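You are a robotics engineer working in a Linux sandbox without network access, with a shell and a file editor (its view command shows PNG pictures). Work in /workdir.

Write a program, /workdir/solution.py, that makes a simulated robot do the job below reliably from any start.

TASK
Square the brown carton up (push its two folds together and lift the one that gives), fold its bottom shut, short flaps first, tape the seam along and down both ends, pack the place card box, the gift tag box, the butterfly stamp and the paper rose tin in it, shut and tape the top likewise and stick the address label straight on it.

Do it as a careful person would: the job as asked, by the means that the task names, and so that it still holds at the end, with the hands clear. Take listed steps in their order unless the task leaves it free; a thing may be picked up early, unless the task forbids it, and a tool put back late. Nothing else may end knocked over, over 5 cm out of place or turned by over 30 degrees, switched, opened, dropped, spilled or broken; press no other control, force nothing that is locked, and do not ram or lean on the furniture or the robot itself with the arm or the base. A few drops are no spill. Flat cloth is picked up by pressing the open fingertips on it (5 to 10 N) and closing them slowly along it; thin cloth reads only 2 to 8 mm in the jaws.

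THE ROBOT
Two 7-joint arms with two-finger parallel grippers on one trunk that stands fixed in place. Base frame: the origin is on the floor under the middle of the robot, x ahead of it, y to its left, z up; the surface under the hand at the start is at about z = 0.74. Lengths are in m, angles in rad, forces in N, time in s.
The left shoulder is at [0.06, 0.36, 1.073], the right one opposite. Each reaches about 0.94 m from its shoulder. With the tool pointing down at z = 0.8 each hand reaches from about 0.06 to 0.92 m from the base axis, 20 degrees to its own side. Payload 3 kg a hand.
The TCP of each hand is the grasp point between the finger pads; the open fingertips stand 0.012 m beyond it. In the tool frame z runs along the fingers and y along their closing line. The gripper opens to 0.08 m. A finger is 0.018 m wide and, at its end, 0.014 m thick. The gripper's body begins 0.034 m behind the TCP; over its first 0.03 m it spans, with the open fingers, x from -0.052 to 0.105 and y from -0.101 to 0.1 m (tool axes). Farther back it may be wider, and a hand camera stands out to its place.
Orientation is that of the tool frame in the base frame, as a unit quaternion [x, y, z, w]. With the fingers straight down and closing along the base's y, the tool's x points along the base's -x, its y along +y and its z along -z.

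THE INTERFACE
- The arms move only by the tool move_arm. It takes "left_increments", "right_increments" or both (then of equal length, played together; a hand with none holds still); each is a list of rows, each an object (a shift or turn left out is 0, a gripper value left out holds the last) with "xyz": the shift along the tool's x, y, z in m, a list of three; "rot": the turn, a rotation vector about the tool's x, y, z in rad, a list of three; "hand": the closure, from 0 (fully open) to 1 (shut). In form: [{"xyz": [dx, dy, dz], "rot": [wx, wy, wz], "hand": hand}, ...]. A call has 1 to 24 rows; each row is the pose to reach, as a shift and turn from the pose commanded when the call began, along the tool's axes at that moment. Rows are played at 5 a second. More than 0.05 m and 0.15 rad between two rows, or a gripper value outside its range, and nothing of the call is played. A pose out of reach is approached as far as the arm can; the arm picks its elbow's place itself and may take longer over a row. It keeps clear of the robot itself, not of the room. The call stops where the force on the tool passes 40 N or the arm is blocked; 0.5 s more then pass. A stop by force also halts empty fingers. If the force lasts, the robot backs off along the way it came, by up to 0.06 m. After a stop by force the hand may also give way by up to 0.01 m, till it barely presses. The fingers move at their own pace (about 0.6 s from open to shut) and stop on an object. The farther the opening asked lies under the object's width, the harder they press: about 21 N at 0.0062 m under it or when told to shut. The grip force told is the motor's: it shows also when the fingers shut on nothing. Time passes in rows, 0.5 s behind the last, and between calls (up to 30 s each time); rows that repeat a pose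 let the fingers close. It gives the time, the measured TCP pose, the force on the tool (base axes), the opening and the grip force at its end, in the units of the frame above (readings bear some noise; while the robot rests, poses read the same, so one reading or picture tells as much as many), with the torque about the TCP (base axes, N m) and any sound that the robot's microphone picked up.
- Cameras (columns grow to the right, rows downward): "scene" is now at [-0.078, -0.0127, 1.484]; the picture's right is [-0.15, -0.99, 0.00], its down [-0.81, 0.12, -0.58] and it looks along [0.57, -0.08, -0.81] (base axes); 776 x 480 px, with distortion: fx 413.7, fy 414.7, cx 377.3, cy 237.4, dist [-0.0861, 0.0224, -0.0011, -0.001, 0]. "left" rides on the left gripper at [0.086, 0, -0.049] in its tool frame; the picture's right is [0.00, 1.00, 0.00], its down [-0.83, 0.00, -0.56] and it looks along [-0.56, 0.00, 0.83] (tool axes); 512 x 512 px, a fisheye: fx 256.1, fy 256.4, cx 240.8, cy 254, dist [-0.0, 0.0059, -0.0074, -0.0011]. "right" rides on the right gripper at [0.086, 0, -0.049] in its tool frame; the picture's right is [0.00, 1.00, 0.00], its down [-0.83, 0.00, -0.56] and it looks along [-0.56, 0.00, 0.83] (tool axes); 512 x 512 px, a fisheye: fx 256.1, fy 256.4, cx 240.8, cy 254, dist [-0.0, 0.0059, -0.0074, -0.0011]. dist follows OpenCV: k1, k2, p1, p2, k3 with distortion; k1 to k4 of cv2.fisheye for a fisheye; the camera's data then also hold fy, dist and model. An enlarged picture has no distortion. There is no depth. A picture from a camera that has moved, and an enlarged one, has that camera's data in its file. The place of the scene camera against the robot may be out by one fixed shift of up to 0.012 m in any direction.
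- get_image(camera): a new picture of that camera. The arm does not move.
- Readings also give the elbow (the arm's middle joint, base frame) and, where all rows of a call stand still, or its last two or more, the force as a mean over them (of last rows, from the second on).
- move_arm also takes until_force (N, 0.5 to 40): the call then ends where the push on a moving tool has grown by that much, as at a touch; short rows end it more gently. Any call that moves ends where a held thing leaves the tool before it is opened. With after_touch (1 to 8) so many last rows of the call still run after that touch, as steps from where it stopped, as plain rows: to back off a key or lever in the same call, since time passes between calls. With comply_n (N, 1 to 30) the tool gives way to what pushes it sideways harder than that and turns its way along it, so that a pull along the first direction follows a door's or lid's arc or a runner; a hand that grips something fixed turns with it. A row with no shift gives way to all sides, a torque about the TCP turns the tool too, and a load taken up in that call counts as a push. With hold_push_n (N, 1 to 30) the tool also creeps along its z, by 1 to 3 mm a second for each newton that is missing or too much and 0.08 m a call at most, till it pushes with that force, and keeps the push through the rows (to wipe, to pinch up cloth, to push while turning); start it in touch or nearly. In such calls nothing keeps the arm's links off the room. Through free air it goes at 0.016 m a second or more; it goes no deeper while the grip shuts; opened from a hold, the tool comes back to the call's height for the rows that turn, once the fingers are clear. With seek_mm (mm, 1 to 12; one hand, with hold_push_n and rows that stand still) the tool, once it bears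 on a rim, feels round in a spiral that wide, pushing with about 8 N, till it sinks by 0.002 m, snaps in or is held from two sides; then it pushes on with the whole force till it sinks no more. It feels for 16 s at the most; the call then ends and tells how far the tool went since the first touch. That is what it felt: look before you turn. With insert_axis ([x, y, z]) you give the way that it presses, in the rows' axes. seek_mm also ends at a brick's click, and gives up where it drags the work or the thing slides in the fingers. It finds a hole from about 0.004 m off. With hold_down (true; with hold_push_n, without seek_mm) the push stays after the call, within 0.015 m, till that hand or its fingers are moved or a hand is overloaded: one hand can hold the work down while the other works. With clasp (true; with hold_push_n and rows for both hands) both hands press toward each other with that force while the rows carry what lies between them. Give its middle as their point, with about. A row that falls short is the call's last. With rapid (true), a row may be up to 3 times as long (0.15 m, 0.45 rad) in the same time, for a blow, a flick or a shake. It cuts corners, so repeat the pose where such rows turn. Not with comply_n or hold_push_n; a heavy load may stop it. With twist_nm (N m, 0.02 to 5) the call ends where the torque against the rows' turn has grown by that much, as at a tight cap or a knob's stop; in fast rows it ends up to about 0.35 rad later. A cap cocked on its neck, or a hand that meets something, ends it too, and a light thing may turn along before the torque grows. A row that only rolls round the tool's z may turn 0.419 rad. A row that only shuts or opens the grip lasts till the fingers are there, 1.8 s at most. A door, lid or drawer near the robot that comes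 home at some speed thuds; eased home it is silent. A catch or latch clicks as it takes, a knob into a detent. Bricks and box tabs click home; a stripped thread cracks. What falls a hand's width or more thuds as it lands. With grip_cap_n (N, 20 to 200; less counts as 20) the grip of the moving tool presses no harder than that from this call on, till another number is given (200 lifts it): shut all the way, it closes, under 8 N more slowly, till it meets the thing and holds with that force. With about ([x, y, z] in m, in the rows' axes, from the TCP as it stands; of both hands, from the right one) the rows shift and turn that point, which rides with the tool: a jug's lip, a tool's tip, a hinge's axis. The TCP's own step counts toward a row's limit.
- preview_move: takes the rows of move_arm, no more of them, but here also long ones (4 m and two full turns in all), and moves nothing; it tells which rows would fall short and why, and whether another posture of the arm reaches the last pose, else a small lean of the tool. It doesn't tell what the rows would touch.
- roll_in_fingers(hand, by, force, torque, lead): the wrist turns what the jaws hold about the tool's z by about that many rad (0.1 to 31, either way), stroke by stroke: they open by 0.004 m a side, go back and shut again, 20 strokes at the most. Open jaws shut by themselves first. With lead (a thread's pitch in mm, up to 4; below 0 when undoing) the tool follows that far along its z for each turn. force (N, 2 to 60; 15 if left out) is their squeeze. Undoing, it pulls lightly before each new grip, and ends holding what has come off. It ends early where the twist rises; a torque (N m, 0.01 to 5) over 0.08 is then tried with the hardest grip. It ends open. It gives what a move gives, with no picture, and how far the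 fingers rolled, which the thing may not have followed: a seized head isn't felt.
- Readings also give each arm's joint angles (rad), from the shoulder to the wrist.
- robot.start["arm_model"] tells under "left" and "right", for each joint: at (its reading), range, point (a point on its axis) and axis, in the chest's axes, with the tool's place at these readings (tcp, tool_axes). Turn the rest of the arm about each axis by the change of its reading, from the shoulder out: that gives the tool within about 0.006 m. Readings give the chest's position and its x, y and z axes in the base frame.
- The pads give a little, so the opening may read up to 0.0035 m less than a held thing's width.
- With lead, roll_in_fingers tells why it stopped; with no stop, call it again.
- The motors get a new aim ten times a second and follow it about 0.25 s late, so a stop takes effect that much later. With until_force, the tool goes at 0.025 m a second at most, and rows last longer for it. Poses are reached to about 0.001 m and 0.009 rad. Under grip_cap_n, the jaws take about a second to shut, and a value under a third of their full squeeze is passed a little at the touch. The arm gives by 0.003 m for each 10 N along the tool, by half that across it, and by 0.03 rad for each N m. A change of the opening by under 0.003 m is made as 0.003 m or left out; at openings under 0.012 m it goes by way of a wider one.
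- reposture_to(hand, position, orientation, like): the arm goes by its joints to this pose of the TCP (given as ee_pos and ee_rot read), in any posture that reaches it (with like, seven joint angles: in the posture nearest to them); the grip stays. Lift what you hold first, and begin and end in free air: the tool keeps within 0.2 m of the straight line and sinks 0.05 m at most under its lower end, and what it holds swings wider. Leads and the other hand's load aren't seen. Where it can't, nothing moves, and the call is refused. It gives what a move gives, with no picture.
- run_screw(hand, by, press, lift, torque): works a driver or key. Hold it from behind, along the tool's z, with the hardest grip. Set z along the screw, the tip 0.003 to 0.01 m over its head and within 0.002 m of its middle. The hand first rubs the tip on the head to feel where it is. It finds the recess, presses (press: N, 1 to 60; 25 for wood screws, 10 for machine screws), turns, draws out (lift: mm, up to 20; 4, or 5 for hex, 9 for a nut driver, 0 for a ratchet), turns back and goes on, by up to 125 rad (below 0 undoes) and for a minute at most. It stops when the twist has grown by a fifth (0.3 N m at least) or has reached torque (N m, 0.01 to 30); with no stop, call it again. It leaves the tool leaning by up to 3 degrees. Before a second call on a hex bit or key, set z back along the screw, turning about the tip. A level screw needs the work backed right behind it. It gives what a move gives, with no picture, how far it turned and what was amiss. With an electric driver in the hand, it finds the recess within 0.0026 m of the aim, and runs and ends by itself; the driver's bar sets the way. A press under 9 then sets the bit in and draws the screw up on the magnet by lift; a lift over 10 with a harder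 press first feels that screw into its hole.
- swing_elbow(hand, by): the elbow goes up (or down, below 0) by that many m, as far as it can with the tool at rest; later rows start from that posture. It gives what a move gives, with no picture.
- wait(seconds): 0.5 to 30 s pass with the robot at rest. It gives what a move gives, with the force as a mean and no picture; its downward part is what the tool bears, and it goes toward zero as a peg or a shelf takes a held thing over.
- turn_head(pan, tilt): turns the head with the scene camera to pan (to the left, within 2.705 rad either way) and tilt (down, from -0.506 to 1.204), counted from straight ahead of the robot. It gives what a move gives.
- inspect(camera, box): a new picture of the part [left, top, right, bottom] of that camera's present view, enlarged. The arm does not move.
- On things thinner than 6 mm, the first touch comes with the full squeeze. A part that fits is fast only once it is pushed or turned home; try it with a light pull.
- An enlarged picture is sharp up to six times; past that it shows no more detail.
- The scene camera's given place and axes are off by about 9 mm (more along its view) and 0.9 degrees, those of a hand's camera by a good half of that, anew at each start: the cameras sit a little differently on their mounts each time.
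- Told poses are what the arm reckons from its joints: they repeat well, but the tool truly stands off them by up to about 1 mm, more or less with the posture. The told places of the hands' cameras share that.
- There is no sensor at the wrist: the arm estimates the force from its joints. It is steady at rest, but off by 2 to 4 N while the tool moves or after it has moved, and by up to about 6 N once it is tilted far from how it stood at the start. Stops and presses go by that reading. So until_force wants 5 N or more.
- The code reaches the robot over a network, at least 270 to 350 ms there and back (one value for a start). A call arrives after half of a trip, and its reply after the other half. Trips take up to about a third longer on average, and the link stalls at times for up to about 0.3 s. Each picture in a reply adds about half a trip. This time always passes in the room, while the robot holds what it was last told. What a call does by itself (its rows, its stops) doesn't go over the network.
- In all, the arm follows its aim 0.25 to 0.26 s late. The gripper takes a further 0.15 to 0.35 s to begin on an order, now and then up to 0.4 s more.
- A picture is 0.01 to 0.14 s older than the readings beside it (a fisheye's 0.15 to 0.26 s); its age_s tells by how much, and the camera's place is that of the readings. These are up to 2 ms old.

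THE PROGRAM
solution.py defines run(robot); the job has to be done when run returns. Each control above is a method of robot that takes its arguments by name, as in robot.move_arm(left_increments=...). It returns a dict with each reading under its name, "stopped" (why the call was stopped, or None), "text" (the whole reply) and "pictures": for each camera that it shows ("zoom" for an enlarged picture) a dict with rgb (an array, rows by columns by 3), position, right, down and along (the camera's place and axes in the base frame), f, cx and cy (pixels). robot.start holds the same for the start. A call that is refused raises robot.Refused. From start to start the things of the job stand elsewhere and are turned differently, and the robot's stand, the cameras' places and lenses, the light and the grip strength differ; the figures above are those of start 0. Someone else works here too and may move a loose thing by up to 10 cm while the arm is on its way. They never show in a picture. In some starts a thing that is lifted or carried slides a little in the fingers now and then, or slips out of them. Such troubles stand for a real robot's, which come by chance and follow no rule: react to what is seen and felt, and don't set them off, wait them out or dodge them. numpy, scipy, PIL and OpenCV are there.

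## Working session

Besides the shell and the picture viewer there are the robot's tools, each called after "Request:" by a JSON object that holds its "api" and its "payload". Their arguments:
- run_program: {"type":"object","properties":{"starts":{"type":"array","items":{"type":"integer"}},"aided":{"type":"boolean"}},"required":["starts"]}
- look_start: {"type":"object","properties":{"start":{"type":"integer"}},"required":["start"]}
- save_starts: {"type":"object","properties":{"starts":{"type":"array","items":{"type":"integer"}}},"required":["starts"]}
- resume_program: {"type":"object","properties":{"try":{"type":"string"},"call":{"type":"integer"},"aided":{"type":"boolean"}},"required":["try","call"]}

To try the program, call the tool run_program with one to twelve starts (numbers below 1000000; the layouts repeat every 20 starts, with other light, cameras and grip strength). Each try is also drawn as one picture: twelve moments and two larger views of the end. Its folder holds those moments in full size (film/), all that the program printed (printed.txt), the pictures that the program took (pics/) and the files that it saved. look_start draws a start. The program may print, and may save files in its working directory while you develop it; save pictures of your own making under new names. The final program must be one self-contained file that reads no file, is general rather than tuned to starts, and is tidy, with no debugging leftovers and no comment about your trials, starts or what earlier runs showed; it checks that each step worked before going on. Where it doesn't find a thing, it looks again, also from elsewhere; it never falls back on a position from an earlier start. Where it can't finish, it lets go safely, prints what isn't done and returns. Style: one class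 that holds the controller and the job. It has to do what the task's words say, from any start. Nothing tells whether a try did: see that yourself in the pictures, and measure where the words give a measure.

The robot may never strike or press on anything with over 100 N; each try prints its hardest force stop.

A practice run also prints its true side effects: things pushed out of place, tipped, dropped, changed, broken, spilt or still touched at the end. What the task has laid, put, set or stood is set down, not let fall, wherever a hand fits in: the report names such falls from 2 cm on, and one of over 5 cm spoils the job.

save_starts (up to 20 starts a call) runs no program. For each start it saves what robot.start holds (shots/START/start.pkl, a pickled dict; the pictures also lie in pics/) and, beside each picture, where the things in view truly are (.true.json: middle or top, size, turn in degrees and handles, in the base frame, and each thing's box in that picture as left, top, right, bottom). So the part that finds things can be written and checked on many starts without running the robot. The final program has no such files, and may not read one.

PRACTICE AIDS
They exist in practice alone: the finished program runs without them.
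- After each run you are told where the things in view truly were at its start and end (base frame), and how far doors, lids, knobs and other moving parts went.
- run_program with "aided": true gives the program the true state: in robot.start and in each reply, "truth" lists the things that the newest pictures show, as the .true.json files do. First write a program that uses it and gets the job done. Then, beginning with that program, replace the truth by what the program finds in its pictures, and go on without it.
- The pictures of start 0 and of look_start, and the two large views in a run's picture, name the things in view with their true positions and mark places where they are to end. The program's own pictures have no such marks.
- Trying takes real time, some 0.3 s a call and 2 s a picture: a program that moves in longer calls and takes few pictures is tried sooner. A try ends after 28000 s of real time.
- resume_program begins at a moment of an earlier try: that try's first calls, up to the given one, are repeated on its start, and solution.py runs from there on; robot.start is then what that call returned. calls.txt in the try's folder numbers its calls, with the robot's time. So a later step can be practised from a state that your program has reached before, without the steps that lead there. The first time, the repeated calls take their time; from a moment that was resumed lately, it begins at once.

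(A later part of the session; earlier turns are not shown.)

```bash
cd /workdir; cat src/40_carton.py
```

```text
    # ------------------------------------------------------------------ squaring up and turning over

    def play(self, place, *steps, **options):
        return self.move(*course(place, steps), **options)

    def hover(self, place, step, height, gap, onward=()):
        """Comes down to some way above a step, in a posture in which the arms can take it and the onward ones."""
        goal = placed(place, shifted(step, height * Z))
        above = overhead(goal)
        self.rise(goal)
        for hand in goal:
            steps = [other for other in (goal, placed(place, step), *onward) if hand in other]
            self.prepare(hand, above[hand], [*steps, overhead(steps[-1])])
        self.move(above, above, goal, gap=gap)

    def approach(self, name, step, height, gap, onward=()):
        """Hovers over a thing and looks whether it is still there; if not, finds it anew and comes again."""
        hidden = False
        for _ in range(4):
            place = self.places[name]
            self.hover(place, step, height, gap, onward)
            shows = self.see(name, self.look('scene', place), shown=0.5)
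            if apart(self.places[name], place) < 0.014 and (shows or hidden):
                self.places[name] = place
                return place
            self.rest()
            self.places[name] = place
            hidden = apart(self.find(name), place) < 0.014
        raise RuntimeError(f'the {name} does not stay in one place')

    def squaring_place(self, things, tolerance=0.0):
        """Where the hands have most room and reach to square the carton up, and that room.

        It is the carton's own place if that nearly does."""
        place = self.places['flat carton']
        places = self.grid(place, np.arange(-10, 11) * 0.01, np.arange(-16, 17) * 0.005, np.arange(-9, 10) * 5)
        hands = self.swept(self.squaring())
        room = np.min([self.room(hands, places, things),
                       self.room_to_slide(block(*BULK['flat carton'][0][:4], 0, count=10), place, places, things),
                       self.room(self.beads(block(-0.07, 0.07, -0.26, 0.11, 0, count=3)), places, ['table edge'])], axis=0)
        strain = (np.maximum(np.abs(places[:, 3] - 4) - 14, 0) / 500 + np.maximum(np.abs(places[:, 0] - 0.51) - 0.09, 0) / 4
                  + self.cramp(shifted(self.clasp(STAND_UP, 0, 0.03), -0.08 * Y), places, 0.36) / 4)
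        way = apart(places, place)
        merit = np.minimum(room, 0.013) - strain - 0.03 * way
        best = way.argmin() if merit[way.argmin()] > merit.max() - tolerance else merit.argmax()
        return places[best], room[best]

    def make_room(self):
        """Slides the gun aside if it is too near the carton for the one hand or too near the shoulder for the other."""
        things = set(self.around_carton())
        if self.squaring_place(things)[1] < 0.003 or self.cramp(self.at_gun(*GUN_HELD), self.places['gun'][None], GUN_SPAN) > 0.01:
            work = self.swept(course(self.squaring_place(things - {'gun'})[0], self.squaring()))
            self.slide_gun(lambda: self.gun_stand('flat carton', work=work))

    def slide_flat(self, tolerance):
        """Slides the flat carton to where it is best squared up."""
        for _ in range(3):
            place, goal = self.places['flat carton'], self.squaring_place(self.around_carton(), tolerance)[0]
            if apart(goal, place) == 0:
                return
            there = self.approach('flat carton', self.on_flat(0.0125), 0.07, 0, [placed(goal, self.on_flat(0.0085))])
            if apart(there, place) == 0:
                self.play(place, self.on_flat(0.017), pace=0.02)
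                self.play(place, self.on_flat(0.0085), pace=0.003)
                self.play(goal, self.on_flat(0.0085), pace=0.005)
                self.shift(SIDE, 0.02 * Z, pace=0.01)
                self.rest()
                self.places['flat carton'], tolerance = goal, 0.008
                self.find('flat carton')

    def squeeze(self, place):
        """How hard the two hands press toward each other."""
        return (self.force('left') - self.force('right')) @ heading(place[3] + 90) / 2

    def open_folds(self):
        """Pushes the folds together and lifts the right one. It gives only if the push is level with its crease."""
        for attempt, offset in enumerate((0, 0.001, 0, -0.001, 0.002, 0)):
            self.slide_flat(0.008 if attempt else 0.003)
            steps = [{**step, **shifted({'right': step['right']}, offset * Z)} for step in self.raising()[:6]]
            place = self.places['flat carton']
            onward = course(place, self.raising() + self.overbending())
            if apart(self.approach('flat carton', steps[0], 0.07, 0.048, onward), place) > 0:
                continue
            self.play(place, shifted(steps[0], 0.015 * Z), pace=0.03)
            self.play(place, steps[0], pace=0.004)
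            free = self.squeeze(place)
            self.play(place, steps[1], pace=0.005)
            self.play(place, *steps[2:], pace=0.005)
            if 2.5 < self.squeeze(place) - free < 13:
                return place
            if self.squeeze(place) - free > 13:
                self.play(place, *steps[4::-1], pace=0.005)
            self.rest()
            self.find('flat carton')
        raise RuntimeError('neither fold gives')

    def square_up(self):
        """Opens the flat carton and bends its walls on past upright, as the card springs back."""
        place, steps = self.open_folds(), self.raising()
        self.play(place, *steps[6:], pace=0.01)
        left = {'left': steps[-1]['left']}
        self.play(place, shifted(left, (0, 0.02, 0.002)), pace=0.004)
        self.play(place, shifted(left, (0, 0.04, 0.04)), shifted(left, (0, 0.1, 0.2)))
        self.play(place, *self.overbending()[:6], pace=0.01)
        self.play(place, *self.overbending()[6:], pace=0.01)
        self.shift(['right'], 0.02 * Z, pace=0.006)
        self.shift(['right'], 0.1 * Z - 0.05 * Y)
        del self.places['flat carton']
        self.leave(np.append(spot(place, (0, -0.08, 0)), place[3]), lying(BOTTOM_UP, 87, 83, 79, 75), 0)

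    def leave(self, place, shapes, doubt=0.014):
        """Takes the hands away and looks whether the carton has the place and one of the shapes that it should."""
        self.rest()
        self.places['carton'], self.shapes = place, shapes
        if apart(self.find('carton'), place) < doubt:
            self.places['carton'] = place

    def station(self, mid, *steps):
        """The place with the most room to fold and tape the carton at, and to take these steps too."""
        top = mid + LID
        turning = [placed(np.array([0, 0, 0, yaw]), self.at_corners(diagonal, top - 0.025, 0.02))
                   for diagonal, yaws in ((1, (0, 50, 100)), (-1, (-80, -40, 0))) for yaw in yaws]
        folding = [self.beside_long_flaps(mid + HINGE, SPREAD if mid == UPRIGHT else 0)]
        taping = [self.with_roller(0.113, top, 50), self.with_roller(0.13, top - 0.055, 80)]
        places = self.grid(np.array([0, 0, TABLE, -15]), np.arange(0.4, 0.585, 0.005), np.arange(-0.07, 0.24, 0.005), 0)
        things = self.around_carton()
        room = np.min([self.room(self.swept(turning + folding + list(steps)), places, things),
                       self.room(self.swept(taping), places, set(things) - {'gun'}),
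                       self.room(self.beads(disc(0, 0, 0.137, 0, count=48)), places, things),
                       self.room(self.beads(disc(0, 0, 0.118, 0)), places, ['table edge'])], axis=0)
        return places[np.argmax(np.minimum(room, 0.02) - 0.05 * np.linalg.norm(places[:, :2] - (0.51, 0.05), axis=1))]

    def roll_over(self, hold, goal, shapes):
        """Clasps the carton by its end walls, rolls it by a quarter turn away from the robot and sets it down."""
        def rolling(start):
            return [placed(start + (goal - start) * angle / 90, self.clasp(hold, angle, -0.0035, 0.025))
                    for angle in range(0, 91, 6)]

        leaving = [placed(goal, self.clasp(hold, 90, gap, lift)) for gap, lift in ((0.015, 0), (0.02, 0.06), (0.04, 0.12))]
        place = self.approach('carton', self.clasp(hold, 0, 0.03), 0.06, 0.04, rolling(self.places['carton']) + leaving)
        self.play(place, self.clasp(hold, 0, 0.02), pace=0.012)
        free = self.squeeze(place)
        self.play(place, self.clasp(hold, 0, -0.0035), pace=0.004)
        if self.squeeze(place) - free < 2.5:
            raise RuntimeError('the carton is not between the hands')
        self.move(rolling(place)[0], pace=0.008)
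        self.move(*rolling(place)[1:])
        self.play(goal, self.clasp(hold, 90, -0.0035), pace=0.004)
        for step, pace in zip(leaving, (0.005, 0.03, 0.045)):
            self.move(step, pace=pace)
        self.leave(goal, shapes)

    def stand_up(self):
        gun = self.places['gun']
        self.places['gun'] = self.gun_stand()
        self.places['site'] = self.station(BOTTOM_UP, self.clasp(STAND_UP, 90, 0.015), self.clasp(LAY_DOWN, 0, 0.015))
        self.places['gun'] = gun
        self.roll_over(STAND_UP, self.places['site'], standing(BOTTOM_UP, 0))

    def lay_down(self):
        places = self.grid(self.places['carton'], np.arange(-8, 13) * 0.01, np.arange(-8, 9) * 0.01, np.arange(-2, 7) * 5)
        hands = self.swept([self.clasp(LAY_DOWN, 90, 0.015), self.clasp(SET_UPRIGHT, 0, 0.015)])
        room = np.min([self.room(hands, places, self.around_carton()),
                       self.room(self.beads(block(-0.127, 0.053, -END, END, 0)), places, self.around_carton()),
                       self.room(self.beads(block(-0.06, 0.053, -END, END, 0)), places, ['table edge'])], axis=0)
        strain = np.linalg.norm((places - (0.55, 0.05, TABLE, -5)) * (1, 0.5, 0, 0.003), axis=1)
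        self.roll_over(LAY_DOWN, places[np.argmax(np.minimum(room, 0.02) - 0.06 * strain)], lying(LID, 87.5, 90))

    def set_upright(self):
        self.places['site'] = self.station(UPRIGHT, self.clasp(SET_UPRIGHT, 90, 0.015))
        self.roll_over(SET_UPRIGHT, self.places['site'], standing(UPRIGHT, 0))

    def turn_on(self, mid, diagonal, yaw, onward):
        """Turns the shut carton to a yaw at its site, between fingers that stand round two opposite corners.

        Its ends are alike, so from then on it counts as being at the onward yaw."""
        def turning(start):
            return [placed(start + (goal - start) * k / 20, self.at_corners(diagonal, height, 0.0005)) for k in range(21)]

        site, height = self.places['site'], mid + LID - 0.025
        goal = site + (0, 0, 0, yaw)
        place = self.approach('carton', self.at_corners(diagonal, height, 0.014), 0.06, 0.05, turning(self.places['carton']))
        self.play(place, self.at_corners(diagonal, height, 0.014), pace=0.02)
        self.move(turning(place)[0], pace=0.004)
        self.move(*turning(place)[1:])
        self.play(goal, self.at_corners(diagonal, height, 0.014), pace=0.004)
        self.play(goal, self.at_corners(diagonal, height + 0.06, 0.014), pace=0.02)
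        self.leave(site + (0, 0, 0, onward), self.shapes, 0)

    # ------------------------------------------------------------------ the flaps

    def fold_short_flaps(self, hinge, most):
        """Bends the short flaps right down to the end walls, from where they spring back to about level."""
        steps = [self.at_short_flaps(hinge, angle, np.interp(angle, (0, 90), (0.055, 0.038)), np.clip(165 - angle, -3, 30))
                 for angle in (-14, 0, 30, 60, 90, 110, 125, 140, 150, 160, 168, most, most, 160, 140, 120, 100, 80)]
        steps.append(shifted(steps[1], 0.1 * Z))
        place = self.approach('carton', steps[0], 0.09, 0.08, course(self.places['carton'], steps))
        self.play(place, steps[0], pace=0.03)
        for part in (steps[1:8], steps[8:13], steps[13:-1]):
            self.play(place, *part, pace=0.007)
        self.play(place, steps[-1])
        return place

    def fold_long_flaps(self, place, hinge, spread):
        """Folds the long flaps down from how far they lean out. Returns False if they catch on the short ones."""
        start = self.beside_long_flaps(hinge, spread)
        steps = [self.at_long_flaps(hinge, angle, np.interp(angle, (0, 90), (0.052, 0.037)), min(15 + 0.3 * angle, 30))
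                 for angle in (0, 15, 30, 45, 60, 75, 90, 100)]
        away = shifted(self.at_long_flaps(hinge, -10, 0.06, 15), 0.05 * Z)
        self.hover(place, start, 0.06, 0.032, course(place, [*steps, away]))
        self.play(place, start, pace=0.02)
        free = self.play(place, *steps[:4], pace=0.006, until_force=18)
        if free:
            self.play(place, *steps[4:], pace=0.006)
            self.play(place, self.at_long_flaps(hinge, 30, 0.06, 24), pace=0.01)
        self.play(place, away)
        return free

    def fold_flaps(self, mid, spread):
        for most in (175, 180, 184):
            place = self.fold_short_flaps(mid + HINGE, most)
            if self.fold_long_flaps(place, mid + HINGE, spread):
                return self.leave(place, standing(mid, 42))
        raise RuntimeError('the long flaps catch on the short ones')

    def spread_flaps(self):
        """Bends the long top flaps outward, so that a hand fits in between."""
        hinge = UPRIGHT + HINGE
        start = self.at_long_flaps(hinge, 14, 0.06, 30, -1)
        bending = [self.at_long_flaps(hinge, angle, 0.06, 30 + angle / 4, -1) for angle in range(0, -91, -15)]
        easing = [self.at_long_flaps(hinge, angle, 0.06, 10, -1) for angle in (-65, -40, -15)]
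        place = self.approach('carton', start, 0.08, 0.032, course(self.places['carton'], bending + easing))
        self.play(place, start, pace=0.02)
        self.play(place, *bending, pace=0.007)
        self.play(place, *easing, pace=0.01)
        self.leave(place, standing(UPRIGHT, -SPREAD))
```

```bash
cd /workdir; cat src/50_tape.py src/60_pack.py src/70_label.py src/90_run.py
```

```text
    # ------------------------------------------------------------------ the tape

    def grasp(self, name, step, width, onward=()):
        """Takes a step onto a thing and grips it. Gives up if the hand's camera shows it elsewhere than it was."""
        (hand, (_, attitude)), = step.items()
        place, opening = self.places[name], min(width + 0.022, 0.08)
        before = shifted(step, attitude.apply(-0.04 * Z))
        self.hover(place, step, 0.09, opening, onward)
        if not self.see(name, self.look(hand)):
            self.rest()
            self.find(name)
            return False
        if apart(self.places[name], place) > 0.012:
            return False
        place = self.places[name]
        self.play(place, before)
        if (self.play(place, step, pace=0.005, until_force=14)
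                and self.see(name, self.look(hand), shown=0.7) and apart(self.places[name], place) < 0.008):
            self.places[name] = place
            self.grip(hand, 0)
            if abs(self.gap(hand) - width) < 0.006:
                return True
            self.grip(hand, opening)
        self.play(place, before, pace=0.01)
        return False

    def gun_stand(self, *others, home=None, work=np.zeros((0, 4))):
        """The nearest place for the gun, or the one nearest to home, with room for the hand on it and for other work."""
        gun, things = self.places['gun'], {*self.around_carton(), *others} - {'gun'}
        places = self.grid(gun, np.arange(-26, 27) * 0.005, np.arange(-16, 17) * 0.005, np.arange(-2, 3) * 6)
        outline = np.vstack([block(*part[:4], 0, count=3) for part in BULK['gun']])
        hand = self.swept([self.at_gun(*GUN_HELD) if home is None else self.on_handle()])
        room = np.min([self.room_to_slide(outline, gun, places, things), self.room(hand, places, things),
                       self.room(self.beads(disc(0, 0, 0.02, 0)), places, ['table edge']),
                       self.room_left('gun', places, work)], axis=0)
        way = apart(places, gun)
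        strain = 0.05 * way + self.cramp(self.at_gun(*GUN_HELD), places, GUN_SPAN) / 4
        merit = np.minimum(room, 0.012) - (strain if home is None else apart(places, home) / 5)
        return gun if merit[way.argmin()] > merit.max() - 0.004 else places[merit.argmax()]

    def grasp_gun(self, step, onward):
        gripped = self.grasp('gun', step, HANDLE, onward)
        if gripped and not self.gun_fell and apart(self.places['gun'], self.gun_left) > 0.025:
            self.gun_home = self.gun_left = self.places['gun']  # someone else has put it there
        return gripped

    def slide_gun(self, choose):
        """Slides the gun over the table to the place that choose gives, unless it is there."""
        for _ in range(6):
            goal, step = choose(), self.on_handle()
            if apart(goal, self.places['gun']) == 0:
                return
            if self.grasp_gun(step, [placed(goal, step)]):
                self.play(goal, step, pace=0.006)
                self.grip('right', 2 * HANDLE)
                self.places['gun'] = goal
                self.gun_left = self.gun_left if self.gun_fell else goal
                self.shift(['right'], 0.03 * Z)
                return
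        raise RuntimeError('the gun could not be moved')

    def over_gun(self, place, other):
        """The lowest step over the gun's place from which it can swing to another step and meet nothing."""
        (point, attitude), things = self.at_gun(*GUN_HELD)['right'], set(self.around_carton()) - {'gun'}
        corners = np.vstack([block(*part[:4], z, count=3)[:, :3] for part in BULK['gun'] for z in (0, part[4])])
        balls = np.vstack([self.beads(attitude.inv().apply(corners - point)), HAND])
        for height in (0.12, 0.16, 0.2, 0.24):
            step = placed(place, {'right': (point + height * Z, attitude)})
            way = [{'right': blend(step['right'], other['right'], share)} for share in np.linspace(0, 1, 11)]
            if self.room(self.swept(way, balls), np.zeros((1, 4)), things)[0] > 0.025:
                break
        return step

    def take_gun(self, onward):
        """Picks the gun up and carries it to the first of the steps that it is to take."""
        for _ in range(6):
            self.slide_gun(lambda: self.gun_stand('site', 'carton'))
            place, step = self.places['gun'], self.at_gun(*GUN_HELD)
            back = [self.over_gun(place, onward[-1]), placed(place, step)]
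            if self.grasp_gun(step, [self.over_gun(place, onward[0]), *onward, *back]):
                self.held['right'] = 'gun'
                self.gun_left = self.gun_left if self.gun_fell else self.places['gun']
                self.shift(['right'], 0.04 * Z, pace=0.008)
                return self.move(self.over_gun(self.places['gun'], onward[0]), onward[0])
        raise RuntimeError('the gun could not be gripped')

    def put_gun_down(self):
        place, step = self.gun_left, self.at_gun(*GUN_HELD)
        over = self.over_gun(place, self.aim)
        self.move(over, over, placed(place, shifted(step, 0.04 * Z)))
        self.play(place, shifted(step, 0.008 * Z), pace=0.008)
        self.play(place, shifted(step, -0.002 * Z), pace=0.002, until_force=14)
        del self.held['right']
        self.places['gun'], self.gun_fell = place, False
        self.grip('right', 2 * HANDLE)
        self.shift(['right'], self.aim['right'][1].apply(-0.06 * Z), pace=0.02)

    def tidy_gun(self):
        """Brings the gun back to where it belongs."""
        if self.gun_fell:
            self.take_gun([self.over_gun(self.gun_left, placed(self.places['gun'], self.at_gun(*GUN_HELD)))])
            self.put_gun_down()
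            self.rest()
        for _ in range(2):
            if apart(self.find('gun'), self.gun_home) > 0.025:
                self.slide_gun(lambda: self.gun_stand('carton', home=self.gun_home))
                self.rest()

    def hold_shut(self, mid):
        """Presses the long flaps down with the left hand, on the half of the seam that is not taped next."""
        top = mid + LID
        place = self.approach('carton', self.on_seam(top), 0.11, 0.08)
        self.play(place, self.on_seam(top + 0.06), pace=0.012)
        self.play(place, self.on_seam(top + 0.008), pace=0.005, gap=0.06)
        self.held['left'], self.shapes = 'flaps', standing(mid, 90)
        self.see('carton', self.look('scene', place), 0.03, shown=0.5)
        self.shapes = standing(mid, 42) + standing(mid, 90)

    def release_flaps(self):
        del self.held['left']
        self.shift(['left'], 0.06 * Z, pace=0.01)

    def stroke(self, top):
        """Rolls tape from the middle of the seam to its right end and on down the end wall."""
        def steps(*rows):
            return [placed(place, self.with_roller(along, top + height, lean)) for along, height, lean in rows]

        def roll(*rows, pace):
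            self.move(*steps(*rows), pace=pace)

        place = self.places['carton']
        self.take_gun(steps((0.17, 0.08, 45), (-0.012, 0.04, 30), (-0.012, 0, 30), (0.111, 0, 50), (0.125, 0, 80),
                            (0.118, -0.06, 80), (0.21, 0.04, 55)))
        roll((-0.012, 0.04, 30), pace=0.045)
        roll((-0.012, 0.017, 30), pace=0.006)
        level = 0.017 - self.press('right', -Z, 7.5, 0.025)
        roll((0.04, level, 35), (0.08, level, 43), (0.111, level, 50), pace=0.01)
        roll((0.119, level + 0.001, 65), (0.125, level, 80), (0.129, level - 0.004, 80), (0.129, level - 0.011, 80), pace=0.004)
        wall = 0.129 - self.press('right', heading(place[3] + 90), 6, 0.022)
        roll((wall, level - 0.06, 80), (wall, level - 0.06, 80), (wall + 0.01, level - 0.06, 80), pace=0.005)
        roll((0.17, -0.03, 72), (0.21, 0.04, 55), pace=0.02)
        self.put_gun_down()

    def taped(self, top):
        """Whether the tape, which is redder than the card, covers the right half of the seam and runs down the end."""
        self.hover(self.places['carton'], {'right': (np.array([0, -0.15, top]), frame(-Z, -Y))}, 0.1, 0.08)
        picture = self.look('right')
        if not self.see('carton', picture):
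            return False
        red, green, _ = np.moveaxis(cv2.GaussianBlur(picture['rgb'].astype(np.float32), (0, 0), 1) / picture['white'], 2, 0)
        redness = np.log((red + 0.02) / (green + 0.02))
        line = np.array([(0, -y, top) for y in np.arange(0, 0.106, 0.005)]
                        + [(0, -END, top - depth) for depth in np.arange(0.012, 0.046, 0.004)])
        tints = {x: self.sample(picture, redness, spot(self.places['carton'], line + x * X)) for x in (-0.042, -0.011, 0.011, 0.042)}
        lead = np.minimum(tints[-0.011] - tints[-0.042], tints[0.011] - tints[0.042])
        return median_filter(lead, 3).min() > 0.06

    def tape_half(self, mid):
        for _ in range(3):
            if self.taped(mid + LID):
                return self.leave(self.places['carton'], standing(mid, 90), 0)
            self.rest()
            self.hold_shut(mid)
            self.stroke(mid + LID)
            self.release_flaps()
            self.rest(['left'])
        raise RuntimeError('the tape does not hold')

    def taping(self, mid):
        """The arm can roll tape toward the right only, so the carton is turned for the second half of the seam."""
        return (lambda: self.tape_half(mid), lambda: self.turn_on(mid, 1, 100, -80),
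                lambda: self.turn_on(mid, -1, 0, 0), lambda: self.tape_half(mid))


    # ------------------------------------------------------------------ the goods

    def best_grasp(self, name, place):
        """Of the ways round in which a thing can be gripped, the one that is in reach and turns the wrist least."""
        length, width, _ = GOODS[name]
        options = []
        for yaw in range(0, 360, 180 if length > width else 90 if SEARCH[name][0] else 15):
            step, azimuth = placed(np.array([0, 0, 0, yaw]), self.at_goods(name)), (place[3] + yaw) % 360
            stretch = np.linalg.norm(wrist('left', placed(place, step)['left']))
            options.append((abs(azimuth - 165) + 200 * (azimuth > 256) + 4000 * max(stretch - 0.76, 0), yaw, step))
        return min(options)[2]

    def set_down(self, step):
        """Lowers what the left hand carries until it stands, at about this step, and lets go."""
        self.move(shifted(step, 0.012 * Z), pace=0.015)
        self.move(shifted(step, -0.002 * Z), pace=0.002, until_force=6)
        self.grip('left', GOODS[self.held.pop('left')][1] + 0.012)
        self.shift(['left'], 0.03 * Z, pace=0.01)
        self.rise(['left'])

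    def pack(self, name):
        width, (_, _, x, z) = GOODS[name][1], STOWAGE[name]
        if not any(self.grasp(name, self.best_grasp(name, self.places[name]), width) for _ in range(6)):
            raise RuntimeError(f'the {name} could not be gripped')
        self.held['left'] = name
        self.shift(['left'], 0.04 * Z, pace=0.01)
        stowed = placed(np.array([x, 0, z, 180]), self.at_goods(name))
        self.set_down(placed(self.approach('carton', stowed, 0.2 - z, None), stowed))
        del self.places[name]

    def put_back(self, name):
        place, step = self.places[name], self.best_grasp(name, self.places[name])
        self.hover(place, step, 0.06, None)
        self.set_down(placed(place, step))


    # ------------------------------------------------------------------ the label

    def make_way(self, hand):
        """Takes the right hand away from the feeder if the left one is to work there."""
        if hand == 'left':
            self.move({'right': (np.array([0.7, -0.5, 1.17]), DOWN)})

    def peel_label(self):
        """Slips a finger under the label's overhanging end, pinches it and draws it off the feeder."""
        for _ in range(4):
            place = self.places['label']
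            near = np.linalg.norm(wrist('left', placed(place, self.at_label('left', -0.054, 0))['left'])) < 0.675
            hand = 'left' if near else 'right'
            steps = [self.at_label(hand, *row) for row in (
                (-0.054, -0.004), (-0.036, -0.004), (-0.036, 0.014), (-0.048, 0.032), (-0.048, 0.1))]
            self.make_way(hand)
            self.hover(place, steps[0], 0.05, 0.032, course(place, steps))
            if not self.see('label', self.look(hand)):
                self.rest()
                self.find('label')
            elif apart(self.places['label'], place) < 0.012:
                place = self.places['label']
                self.play(place, *steps[:2], pace=0.01)
                self.play(place, steps[2], pace=0.003, gap=0.012)
                self.grip(hand, 0)
                self.play(place, *steps[3:], pace=0.005)
                self.held[hand] = 'label'
                self.rise([hand])
                if not self.see('label', self.look('scene', place), 0.03):
                    return hand
                del self.held[hand]
        raise RuntimeError('the label could not be peeled off')

    def laying(self, hand):
        """The steps that set the label's free end down and then lower the rest."""
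        return [self.at_label(hand, 0.052 - 0.0855 * np.cos(angle), 0.013 + 0.0855 * np.sin(angle))
                for angle in np.radians((55, 40, 25, 12, 4))]

    def release_label(self, hand, place):
        """Opens the upper finger and draws the lower one out from under the label."""
        del self.held[hand]
        self.shift([hand], self.aim[hand][1].apply(-0.005 * Y), gap=0.01, pace=0.002, dwell=2)
        self.shift([hand], -0.03 * heading(place[3]), pace=0.002)
        self.shift([hand], 0.05 * Z - 0.02 * heading(place[3]), pace=0.02)

    def lay_label(self):
        """Lays the label on the carton. It clings to the finger, so the other hand holds it down meanwhile."""
        hand = next(iter(self.held), None) or self.peel_label()
        other, place = OTHER[hand], LABEL_PLACE * (1, 1, 1, -SIDE[hand])
        for _ in range(3):
            steps = course(place, self.laying(hand))
            goal = within(self.approach('carton', steps[0], 0.02, None, course(self.places['carton'], steps)), place)
            self.play(goal, *self.laying(hand), pace=0.005)
            self.hover(goal, self.on_label(other, 0.08, 0, 38), 0.04, 0.02)
            self.play(goal, self.on_label(other, 0.037, 0.018, 38), self.on_label(other, 0.037, 0.009, 38), pace=0.008)
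            self.press(other, -Z, 10, 0.015)
            self.release_label(hand, goal)
            self.play(goal, self.on_label(other, 0.045, 0.03, 38), pace=0.005)
            self.rest()
            self.places['laid label'] = goal
            if self.see('laid label', self.look('scene', goal), 0.03):
                return
            self.grip(hand, 0)
            self.held[hand] = 'label'
        raise RuntimeError('the label does not stay on the carton')

    def smooth_label(self):
        """Presses the label on, spot by spot, and looks whether it is straight."""
        place = self.places['laid label']
        place[3] %= 180
        self.hover(place, self.on_label('right', 0, 0), 0.03, 0.02)
        self.play(place, self.on_label('right', 0.014, 0.003), pace=0.01)
        level = 0.003 - self.press('right', -Z, 9, 0.015)
        for along in (0.014, 0.043, -0.014, -0.043):
            self.play(place, *(self.on_label('right', along, height) for height in (0.004, level, level, level, 0.004)),
                      pace=0.003)
        self.rest()
        if apart(self.find('laid label'), within(self.find('carton'), LABEL_PLACE)) > 0.02:
            raise RuntimeError('the label is not straight in its place')
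    # ------------------------------------------------------------------ the job

    def steps(self):
        """What is to be done, each step with its actions. An action that fails can be begun again."""
        return [('find the things', self.survey),
                ('square the carton up', self.make_room, self.square_up),
                ('stand it bottom up', self.stand_up),
                ('fold the bottom shut', lambda: self.fold_flaps(BOTTOM_UP, 0)),
                ('tape the bottom', *self.taping(BOTTOM_UP)),
                ('turn the carton over', self.lay_down, self.set_upright),
                ('spread the top flaps', self.spread_flaps),
                *((f'pack the {name}', lambda name=name: self.pack(name)) for name in GOODS),
                ('fold the top shut', lambda: self.fold_flaps(UPRIGHT, SPREAD)),
                ('tape the top', *self.taping(UPRIGHT), self.tidy_gun),
                ('stick the label on', self.lay_label, self.smooth_label)]

    def let_go(self):
        """Puts back what the hands carry, lets go of all else and takes them away."""
        for hand in SIDE:
            self.aim[hand], name = self.pose(hand), self.held.get(hand)
            if name == 'gun':
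                self.shift([hand], 0.06 * Z - 0.06 * heading(self.places['carton'][3] + 90), pace=0.01)
                self.put_gun_down()
            elif name in GOODS:
                self.put_back(name)
            elif name is None:
                self.shift([hand], 0.02 * Z, pace=0.005, gap=min(self.gap(hand) + 0.015, 0.08), roughly=True)
        if 'left' in self.held:
            self.release_flaps()
        self.rest()

    def put_label_back(self, hand):
        place = within(self.places['feeder'], (0.02, 0, 0, 0))
        self.make_way(hand)
        self.hover(place, self.laying(hand)[0], 0.02, None)
        self.play(place, *self.laying(hand), pace=0.005)
        self.release_label(hand, place)
        self.rest()

    def attempt(self, action):
        for _ in range(3):
            try:
                if self.stray:
                    self.find_stray()
                action()
                return True
            except RuntimeError as trouble:
                if not self.recover(trouble):
                    break
        return False

    def recover(self, trouble):
        print(f'Trouble: {trouble}.')
        for _ in range(3):
            try:
                self.let_go()
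                return True
            except RuntimeError as error:
                print(f'Trouble in letting go: {error}.')
        return False

    def run(self):
        steps = self.steps()
        while steps and all(self.attempt(action) for action in steps[0][1:]):
            steps.pop(0)
        for hand in [hand for hand, name in self.held.items() if name == 'label']:
            self.attempt(lambda: self.put_label_back(hand))
        print('Not done: ' + ', '.join(step[0] for step in steps) + '.' if steps else 'The job is done.')


def run(robot):
    CartonPacker(robot).run()
```

```bash
cd /workdir; cat tools/ksim.py; cat dev/harness.py; cat tools/build.py; cat tools/brief.sh; ls dev tools
```

```text
"""offline kinematic run: ksim.py [layout ...] [-v] [-s first last]"""
import sys,traceback; sys.path.insert(0,'/workdir/tools')
exec(open('/workdir/tools/off.py').read())
ST=pickle.load(open('/workdir/shots/0/start.pkl','rb'))
class K(CartonPacker):
    def where(s): return [f.name for f in traceback.extract_stack() if f.name not in ('hover','approach','prepare','grasp','grasp_gun','where','move','play','shift','rise','roll','fold','grip','repose','press')][-1]
    def pose(s,h): return s.aim[h]
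    def force(s,h): return np.zeros(3)
    def gap(s,h): return s.width
    def grasp(s,name,step,width,*a,**k): s.width=width; return super().grasp(name,step,width,*a,**k)
    def look(s,*a,**k): return None
    def see(s,name,*a,**k): return not (name=='label' and s.held)
    def find(s,name): return s.places[name]
    def squeeze(s,p): s.sq=6-getattr(s,'sq',6); return s.sq if s.where()!='open_folds' or traceback.extract_stack()[-2].line.startswith('free') else 6
    def press(s,h,d,f,most): s.shift([h],0.012*d); return 0.012
    def taped(s,top):
        s.hover(s.places['carton'], {'right': (np.array([0, -0.15, top]), frame(-Z, -Y))}, 0.1, 0.08); s.tp=not getattr(s,'tp',True); return s.tp
    def leave(s,place,shapes,doubt=0.014): s.sq=6; super().leave(place,shapes,doubt)
    def move(s,*steps,pace=0.045,roughly=False,**k):
        for h in SIDE:
            if not any(h in st for st in steps): continue
            q=np.array([s.state[h+'_joint angles']]); worst=9; low,high=np.transpose(s.arms[h]['range'])
            for row in rows_through({h:s.aim[h]},[st for st in steps if h in st]):
                for _ in range(3): q,l=s.toward(h,q,row[h])
                m=np.minimum(q-low,high-q).min()
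                if m<worst: worst,wq=m,q[0]
            s.aim[h]=row[h]; s.state[h+'_joint angles']=q[0]; w=s.where()
            if worst<-0.03 and not roughly and (w,h) not in s.said: s.said.add((w,h)); print('   !',w,h[0],'%.2f'%worst,wq.round(1))
        return True
    def repose(s,h,pose,like):
        q=np.array([like],float)
        for _ in range(12): q,l=s.toward(h,q,pose)
        s.jump=np.abs(q[0]-s.state[h+'_joint angles']).max(); s.n+=1
        s.aim[h]=pose; s.state[h+'_joint angles']=q[0]; return True
    def strain(s,*a): r=super().strain(*a); s.ls.append(r.min(initial=9)); return r
    def prepare(s,h,pose,steps):
        s.ls=[]; s.jump=0; super().prepare(h,pose,steps); a=s.ls[0]; best=min(s.ls); q=np.array([s.state[h+'_joint angles']])
        b=s.strain(h,q,s.aim[h],[{h:pose},*steps])[0] if s.jump else a
        if b>0.3 or '-v' in sys.argv and s.jump: print('   ',s.where(),h[0],'%.2f -> %.2f (%.2f)'%(a,b,best),q[0].round(1))
def start(k):
    d=[d for d in sorted(glob.glob('/workdir/runs/0[789]*_start*')+glob.glob('/workdir/runs/1*_start*')) if int(d.split('start')[-1])%20==k and glob.glob(d+'/state_1.pkl')][-1]
    s=K.__new__(K); s.gun_fell=False; s.stray=None; s.__dict__.update(pickle.load(open(d+'/state_1.pkl','rb'))[0]); s.arms=ST['arm_model']; s.gun_home=s.gun_left=s.places['gun']; s.state={'chest position':ST['chest position']}; s.said=set(); s.n=0
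    s.aim={h:(np.array([0.6,0.4*SIDE[h],1.08]),DOWN) for h in SIDE}
    for h in SIDE: s.state[h+'_joint angles']=np.array(AT_REST)
    return s
if __name__=='__main__':
    for k in [int(a) for a in sys.argv[1:] if a.isdigit()] or range(20):
        s=start(k); t=time.time(); print('layout',k)
        for what,*acts in s.steps()[1:]:
            for a in acts:
                try: a()
                except RuntimeError as e: print('   ERR',what,e)
        if '-v' in sys.argv: print('   %.0f s'%(time.time()-t),s.n,'reposes')


# ======================= practice harness =======================
import pickle, base64, traceback, sys
np.set_printoptions(precision=3, suppress=True, linewidth=200)
import builtins
LOG = open('log.txt', 'w', buffering=1)
def print(*a, **k): builtins.print(*a, file=LOG, **k)


class Dev(CartonPacker):
    calls = 0
    elbow = 0
    last = None
    truth = {}
    rel = {}

    def prepare(self, hand, pose, steps):
        self.leeways = []; n = Dev.calls; super().prepare(hand, pose, steps)
        now = np.array([self.state[hand + '_joint angles']]); a = self.leeways[0]; fr = [f.name for f in traceback.extract_stack() if f.name not in ('hover', 'approach', 'prepare', 'grasp', 'grasp_gun')][-1]
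        b = self.strain(hand, now, self.aim[hand], [{hand: pose}, *steps])[0] if Dev.calls > n else a
        if b > 0.45 or 'P' in VERBOSE and Dev.calls > n: print('  #%d STRAIN' % Dev.calls, fr, hand, '%.2f -> %.2f (best %.2f)' % (a, b, min(self.leeways[:2])), now[0].round(1))

    def strain(self, *a):
        r = super().strain(*a); self.leeways.append(r.min(initial=9)); return r

    def call(self, control, **k):
        Dev.calls += 1
        before = {h: (list(self.state[h + '_joint angles']), self.aim[h][0].copy(), self.aim[h][1].as_quat()) for h in SIDE}; t0 = self.state['time_s']
        r = super().call(control, **k)
        self.note(control, k, before, t0, r)
        for t in r.get('truth') or []:
            self.truth[t['name']] = t
        for h, n in self.held.items():
            m = {'gun': 'red parcel tape gun', 'label': 'address label'}.get(n, n)
            if n != 'label' and any(t['name'] == m for t in r.get('truth') or []) and control != 'get_image' and control != 'inspect':
                t = self.truth[m]; p, R = self.pose(h)
                rel = np.r_[R.inv().apply(np.array(t['centre']) - p), R.inv().apply(np.array(t['handles'][0]) - p) if n == 'gun' else []] * 1e3
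                old = Dev.rel.get(h)
                if old is None or old[0] != n or np.abs(rel - old[1]).max() > 2.5:
                    print('  #%d INHAND' % Dev.calls, n, np.round(rel), 'tilt', t['tilt'], 'gap %.4f' % self.gap(h), traceback.extract_stack()[-4].name); Dev.rel[h] = (n, rel)
        for h in SIDE:
            if h not in self.held: Dev.rel.pop(h, None)
        if 'right_elbow' in r and r['right_elbow'][1] < -0.675 and r['right_elbow'][1] < Dev.elbow - 0.005:
            Dev.elbow = r['right_elbow'][1]; print('  #%d ELBOW' % Dev.calls, np.round(r['right_elbow'], 3), [f.name + ':%d' % f.lineno for f in traceback.extract_stack()[-6:-2]])
        if control == 'preview_move' and 'every row' not in r['text']: print('  #%d PREVIEW' % Dev.calls, list(k), [f.name for f in traceback.extract_stack()[-6:-3]], r['text'][22:160].replace('\n', ' '))
        if r.get('stopped') and 'set_down' not in [f.name for f in traceback.extract_stack()]: print('  #%d STOP' % Dev.calls, r['stopped'][:120], [f.name for f in traceback.extract_stack()[-5:-1]])
        if VERBOSE and control in ('move_arm', 'reposture_to'):
            fr = [f for f in traceback.extract_stack() if f.name not in ('call', 'move', 'play', 'shift', 'grip', 'rise', 'press', 'repose', 'hover', 'rest', 'roll', 'fold')][-1]
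            if fr.name in VERBOSE and not (self.last == (fr.lineno, tuple(np.round(self.force('right') / 3))) and fr.name == 'stroke') and not any(f.name in ('rest', 'hover') for f in traceback.extract_stack()):
                print('  #%d %s:%d' % (Dev.calls, fr.name, fr.lineno), *[h[0] + str(np.round(self.force(h), 1)) + ' %.3f' % self.gap(h) for h in SIDE if h + '_increments' in k or k.get('hand') == h], self.folds() if 'F' in VERBOSE else '', self.gun() if 'G' in VERBOSE and self.held.get('right') == 'gun' else '', *([np.round(self.state[h + '_joint angles'], 1) for h in SIDE if h + '_increments' in k or k.get('hand') == h] if 'Q' in VERBOSE else []))
            self.last = (fr.lineno, tuple(np.round(self.force('right') / 3)))
        return r

    jlog = []

    def note(self, control, k, before, t0, r):
        if control in ('move_arm', 'reposture_to', 'preview_move', 'swing_elbow'):
            Dev.jlog.append(dict(n=Dev.calls, control=control, k=k, before=before, dt=self.state['time_s'] - t0, stopped=r.get('stopped'), text=r.get('text', '')[:300] if control == 'preview_move' else '',
                                 after={h: (list(self.state[h + '_joint angles']), *[np.array(self.state[h + e]) for e in ('_ee_pos', '_ee_rot', '_elbow', '_force')]) for h in SIDE},
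                                 stack=[f.name for f in traceback.extract_stack()[-10:-2]]))

    def repose(self, hand, pose, like):
        before = {h: (list(self.state[h + '_joint angles']), self.aim[h][0].copy(), self.aim[h][1].as_quat()) for h in SIDE}; t0 = self.state['time_s']
        Dev.calls += 1; ok = super().repose(hand, pose, like)
        self.note('reposture_to', dict(hand=hand, like=list(like), ok=ok), before, t0, {})
        fr = [f.name for f in traceback.extract_stack()]
        if 'prepare' in fr and not ok: print('  #%d repose' % Dev.calls, hand, fr[-5:-3], ok, np.round(self.state[hand + '_joint angles'], 1))
        return ok

    def folds(self):
        return ' '.join(sorted(''.join(w[0] for w in n.split()[2:]) + '%d' % t['now'] for n, t in self.truth.items() if n.startswith('brown carton') and 'now' in t and abs(t['now']) >= 1 and 'left wall' not in n and 'back wall' not in n))

    def gun(self):
        t = self.truth['red parcel tape gun']; p, R = self.pose('right'); h = np.array(t['handles'][0]); d = R.inv().apply(np.array(t['centre']) - h)
        beta = np.degrees(np.arctan2(d[2], d[0])); q = turn(Y, beta).apply(R.inv().apply(p - h))
        return 'gun beta %.1f side %.1f a %.1f b %.1f c %.1f' % (beta, d[1] * 1e3, q[0] * 1e3, q[1] * 1e3, -q[2] * 1e3)

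    def true_place(self, n):
        m = {'flat carton': 'brown carton', 'carton': 'brown carton', 'gun': 'red parcel tape gun', 'label': 'address label', 'laid label': 'address label', 'feeder': 'address label', 'board': 'order board', 'leaflet': 'carton leaflet'}.get(n, n)
        if m not in self.truth: return None
        t = self.truth[m]; c = np.array(t['centre']); y = t['yaw']
        if n == 'gun': c = np.array(t['handles'][0])
        if n in ('flat carton', 'label', 'laid label', 'feeder', 'leaflet', 'carton') or 'box' in n: y += 90
        if n == 'leaflet': c = c - heading(y) * 0.0965
        if n == 'carton' and 'brown carton back wall' in self.truth:
            c = (c + self.truth['brown carton back wall']['centre']) / 2
        return np.r_[c, y]

    def err(self, n):
        t = self.true_place(n)
        if t is None: return ''
        e = self.places[n] - t
        return '%s %.1f %.1f %.1f' % (n[:6], e[0] * 1e3, e[1] * 1e3, 0 if 'tin' in n else wrap(e[3], 90 if 'stamp' in n or n == 'carton' else 180))

    def fit(self, *a, **k):
        r = super().fit(*a, **k); self.scores = getattr(self, 'scores', []) + [r[1]]; return r

    def see(self, name, picture, *a, **k):
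        old = self.places[name]; self.scores = []; ok = super().see(name, picture, *a, **k)
        if 'S' in VERBOSE or name == 'laid label' or (not ok and name != 'label'): print('  #%d see' % Dev.calls, name, ok, 'score %.2f' % max(self.scores), 'moved', np.round((self.places[name] - old)[[0, 1, 3]] * (1e3, 1e3, 1), 1), 'err', self.err(name))
        elif apart(self.places[name], old) > 0.025 and 'survey' not in [f.name for f in traceback.extract_stack()]: print('  #%d MOVED' % Dev.calls, name, np.round((self.places[name] - old)[[0, 1, 3]] * (1e3, 1e3, 1), 1), 'err', self.err(name), [f.name for f in traceback.extract_stack()[-5:-1]])
        return ok

    def taped(self, top):
        ok = super().taped(top); print('  #%d taped' % Dev.calls, ok, self.err('carton')); return ok

    def recover(self, trouble):
        print('TROUBLE at call', Dev.calls, 't %.0f' % self.state['time_s'], [f.name + ':%d' % f.lineno for f in traceback.extract_tb(trouble.__traceback__)[1:]])
        for h in SIDE: print('TROUBLE', h, self.pose(h)[0], self.force(h), np.round(self.state[h + '_joint angles'], 2))
        self.look('scene'); Dev.calls += 0
        return super().recover(trouble)

    def look(self, camera, near=None):
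        p = super().look(camera, near)
        if traceback.extract_stack()[-2].name in ('peel_label', 'find_stray', 'lay_label'):
            pickle.dump((p, dict(self.places), dict(self.truth), self.pose('right'), self.pose('left')), open('look_%s_%d.pkl' % (traceback.extract_stack()[-2].name, Dev.calls), 'wb'))
        return p

    def dump(self, tag):
        pickle.dump(({k: v for k, v in self.__dict__.items() if k not in ('robot', 'state', 'aim')}, Dev.calls, self.truth), open('state_%s.pkl' % tag, 'wb'))


def run(robot):
    if 'arm_model' not in robot.start: robot.start['arm_model'] = pickle.loads(base64.b64decode(SAVED))[0]['arms']
    s = Dev(robot)
    if SAVED:
        d, Dev.calls, Dev.truth = pickle.loads(base64.b64decode(SAVED)); s.__dict__.update(d)
    try:
        for k, (what, *actions) in list(enumerate(s.steps()))[FIRST:LAST]:
            if not all(s.attempt(a) for a in actions): raise RuntimeError('gave up: ' + what)
            if s.scene is not None: s.scene = {**s.scene, 'rgb': np.broadcast_to(np.uint8(0), s.scene['rgb'].shape)}
            s.dump(k + 1); Dev.elbow = 0
            print('== %d %s: call %d t %.0f' % (k + 1, what, Dev.calls, s.state['time_s']), s.places.get('carton', ''), s.folds() if 'carton' in s.places else '', s.err('carton') if 'carton' in s.places else ' | '.join(s.err(n) for n in s.places))
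            if 'pack' in what: print('   ', *['%s %s' % (n[:5], np.round(np.r_[turn(Z, -s.places['carton'][3]).apply(s.truth[n]['centre'] - s.places['carton'][:3]) * 1e3, s.truth[n]['yaw'] or 0, s.truth[n].get('tilt', 0)])) for n in GOODS if n not in s.places])
        if LAST > 13:
            s.look('scene', s.places['carton']); t = s.truth['address label']; f = s.truth['brown carton front top flap']; w = s.truth['brown carton']['yaw']
            print('LABEL off', np.round(turn(Z, -w).apply(np.array(t['centre']) - f['centre']) * 1e3), 'yaw', wrap(t['yaw'] - w - 90, 180), t['foot_top_z'])
        EXTRA(s)
    except Exception:
        print('FAILED at call', Dev.calls, repr(sys.exc_info()[1]), [f.name + ':%d' % f.lineno for f in traceback.extract_tb(sys.exc_info()[2])[1:]])
        for h in SIDE: print(h, s.pose(h)[0], s.force(h), np.round(s.state[h + '_joint angles'], 2))
        s.look('scene')
    pickle.dump((Dev.jlog, robot.start.get('arm_model')), open('joints.pkl', 'wb'))
"""build.py final | build.py FIRST LAST [-v names] [-r run] [-x extra.py]"""
import sys,glob,base64,pickle,zlib
src=''.join(open(f).read() for f in sorted(glob.glob('/workdir/src/*.py'))); a=sys.argv[1:]
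if a[0]!='final':
    opt=lambda k: a[a.index(k)+1] if k in a else None
    first,last=int(a[0]),int(a[1]); saved=None
    if opt('-r'):
        d=glob.glob('/workdir/runs/%s*'%opt('-r'))[0]; f=glob.glob(d+'/**/state_%s.pkl'%(opt('-s') or first),recursive=True)[0]; st=pickle.load(open(f,'rb'))
        import numpy as np
        st[0].setdefault('arms',pickle.load(open(d+'/joints.pkl','rb'))[1] if glob.glob(d+'/joints.pkl') else pickle.load(open('/workdir/shots/0/start.pkl','rb'))['arm_model'])
        if st[0].get('scene'): st[0]['scene']['rgb']=np.zeros((*st[0]['scene']['rgb'].shape[:2],0),np.uint8)
        saved=base64.b64encode(pickle.dumps(st)).decode(); print('resume',d.split('/')[-1],'call',st[1])
    src+='\nFIRST,LAST,VERBOSE,SAVED=%r\n'%((first,last,(opt('-v') or '').split(','),saved),)+open('/workdir/dev/harness.py').read()
    src+=open(opt('-x')).read() if opt('-x') else '\ndef EXTRA(s): pass\n'
open('/workdir/solution.py','w').write(src); compile(src,'solution.py','exec')
#!/bin/bash
# brief.sh n [pattern]: short view of the troubles in the last n runs
for d in $(ls -d /workdir/runs/* | tail -${1:-1}); do echo "## $(basename $d)"; cat $d/log.txt | grep -E "${2:-FAIL|TROUBLE|Trouble in|STOP|LABEL|ELBOW|MOVED|see .* False}" | grep -v "TROUBLE left .0.6.*1.08\|TROUBLE left .0.599.*1.08\|TROUBLE right . *0.6 *-0.4" | sed "s/  */ /g; s/'//g; s/<lambda>:*[0-9]*, //g; s/<genexpr>:*[0-9]*, //g; s/; the commanded pose[^[]*/ /" | cut -c1-170 | head -${3:-24}; done
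dev:
base.py
e1.py
e10.py
e11.py
e12.py
e13.py
e14.py
e15.py
e16.py
e17.py
e18.py
e19.py
e2.py
e20.py
e21.py
e22.py
e23.py
e24.py
e25.py
e26.py
e27.py
e28.py
e3.py
e30.py
e31.py
e32.py
e4.py
e5.py
e6.py
e7.py
e8.py
e9.py
gun.py
harness.py
src_ctx11
src_ctx9
via.py
x1.py
x2.py
x3.py
x30.py
x4.py
x5.py

tools:
aik.py
brief.sh
build.py
j2.py
j3.py
j4.py
jl.py
jv.py
kin.py
ksim.py
last.sh
lay.py
lay2.py
layouts.pkl
mont.py
off.py
out.sh
p1.py
p10.py
p11.py
p12.py
p13.py
p14.py
p15.py
p16.py
p17.py
p18.py
p19.py
p2.py
p20.py
p21.py
p3.py
p4.py
p5.py
p6.py
p7.py
p8.py
p9.py
sub.py
v1.py
v2.py
v3.py
v4.py
v5.py
v6.py
v7.py
vis.py
```

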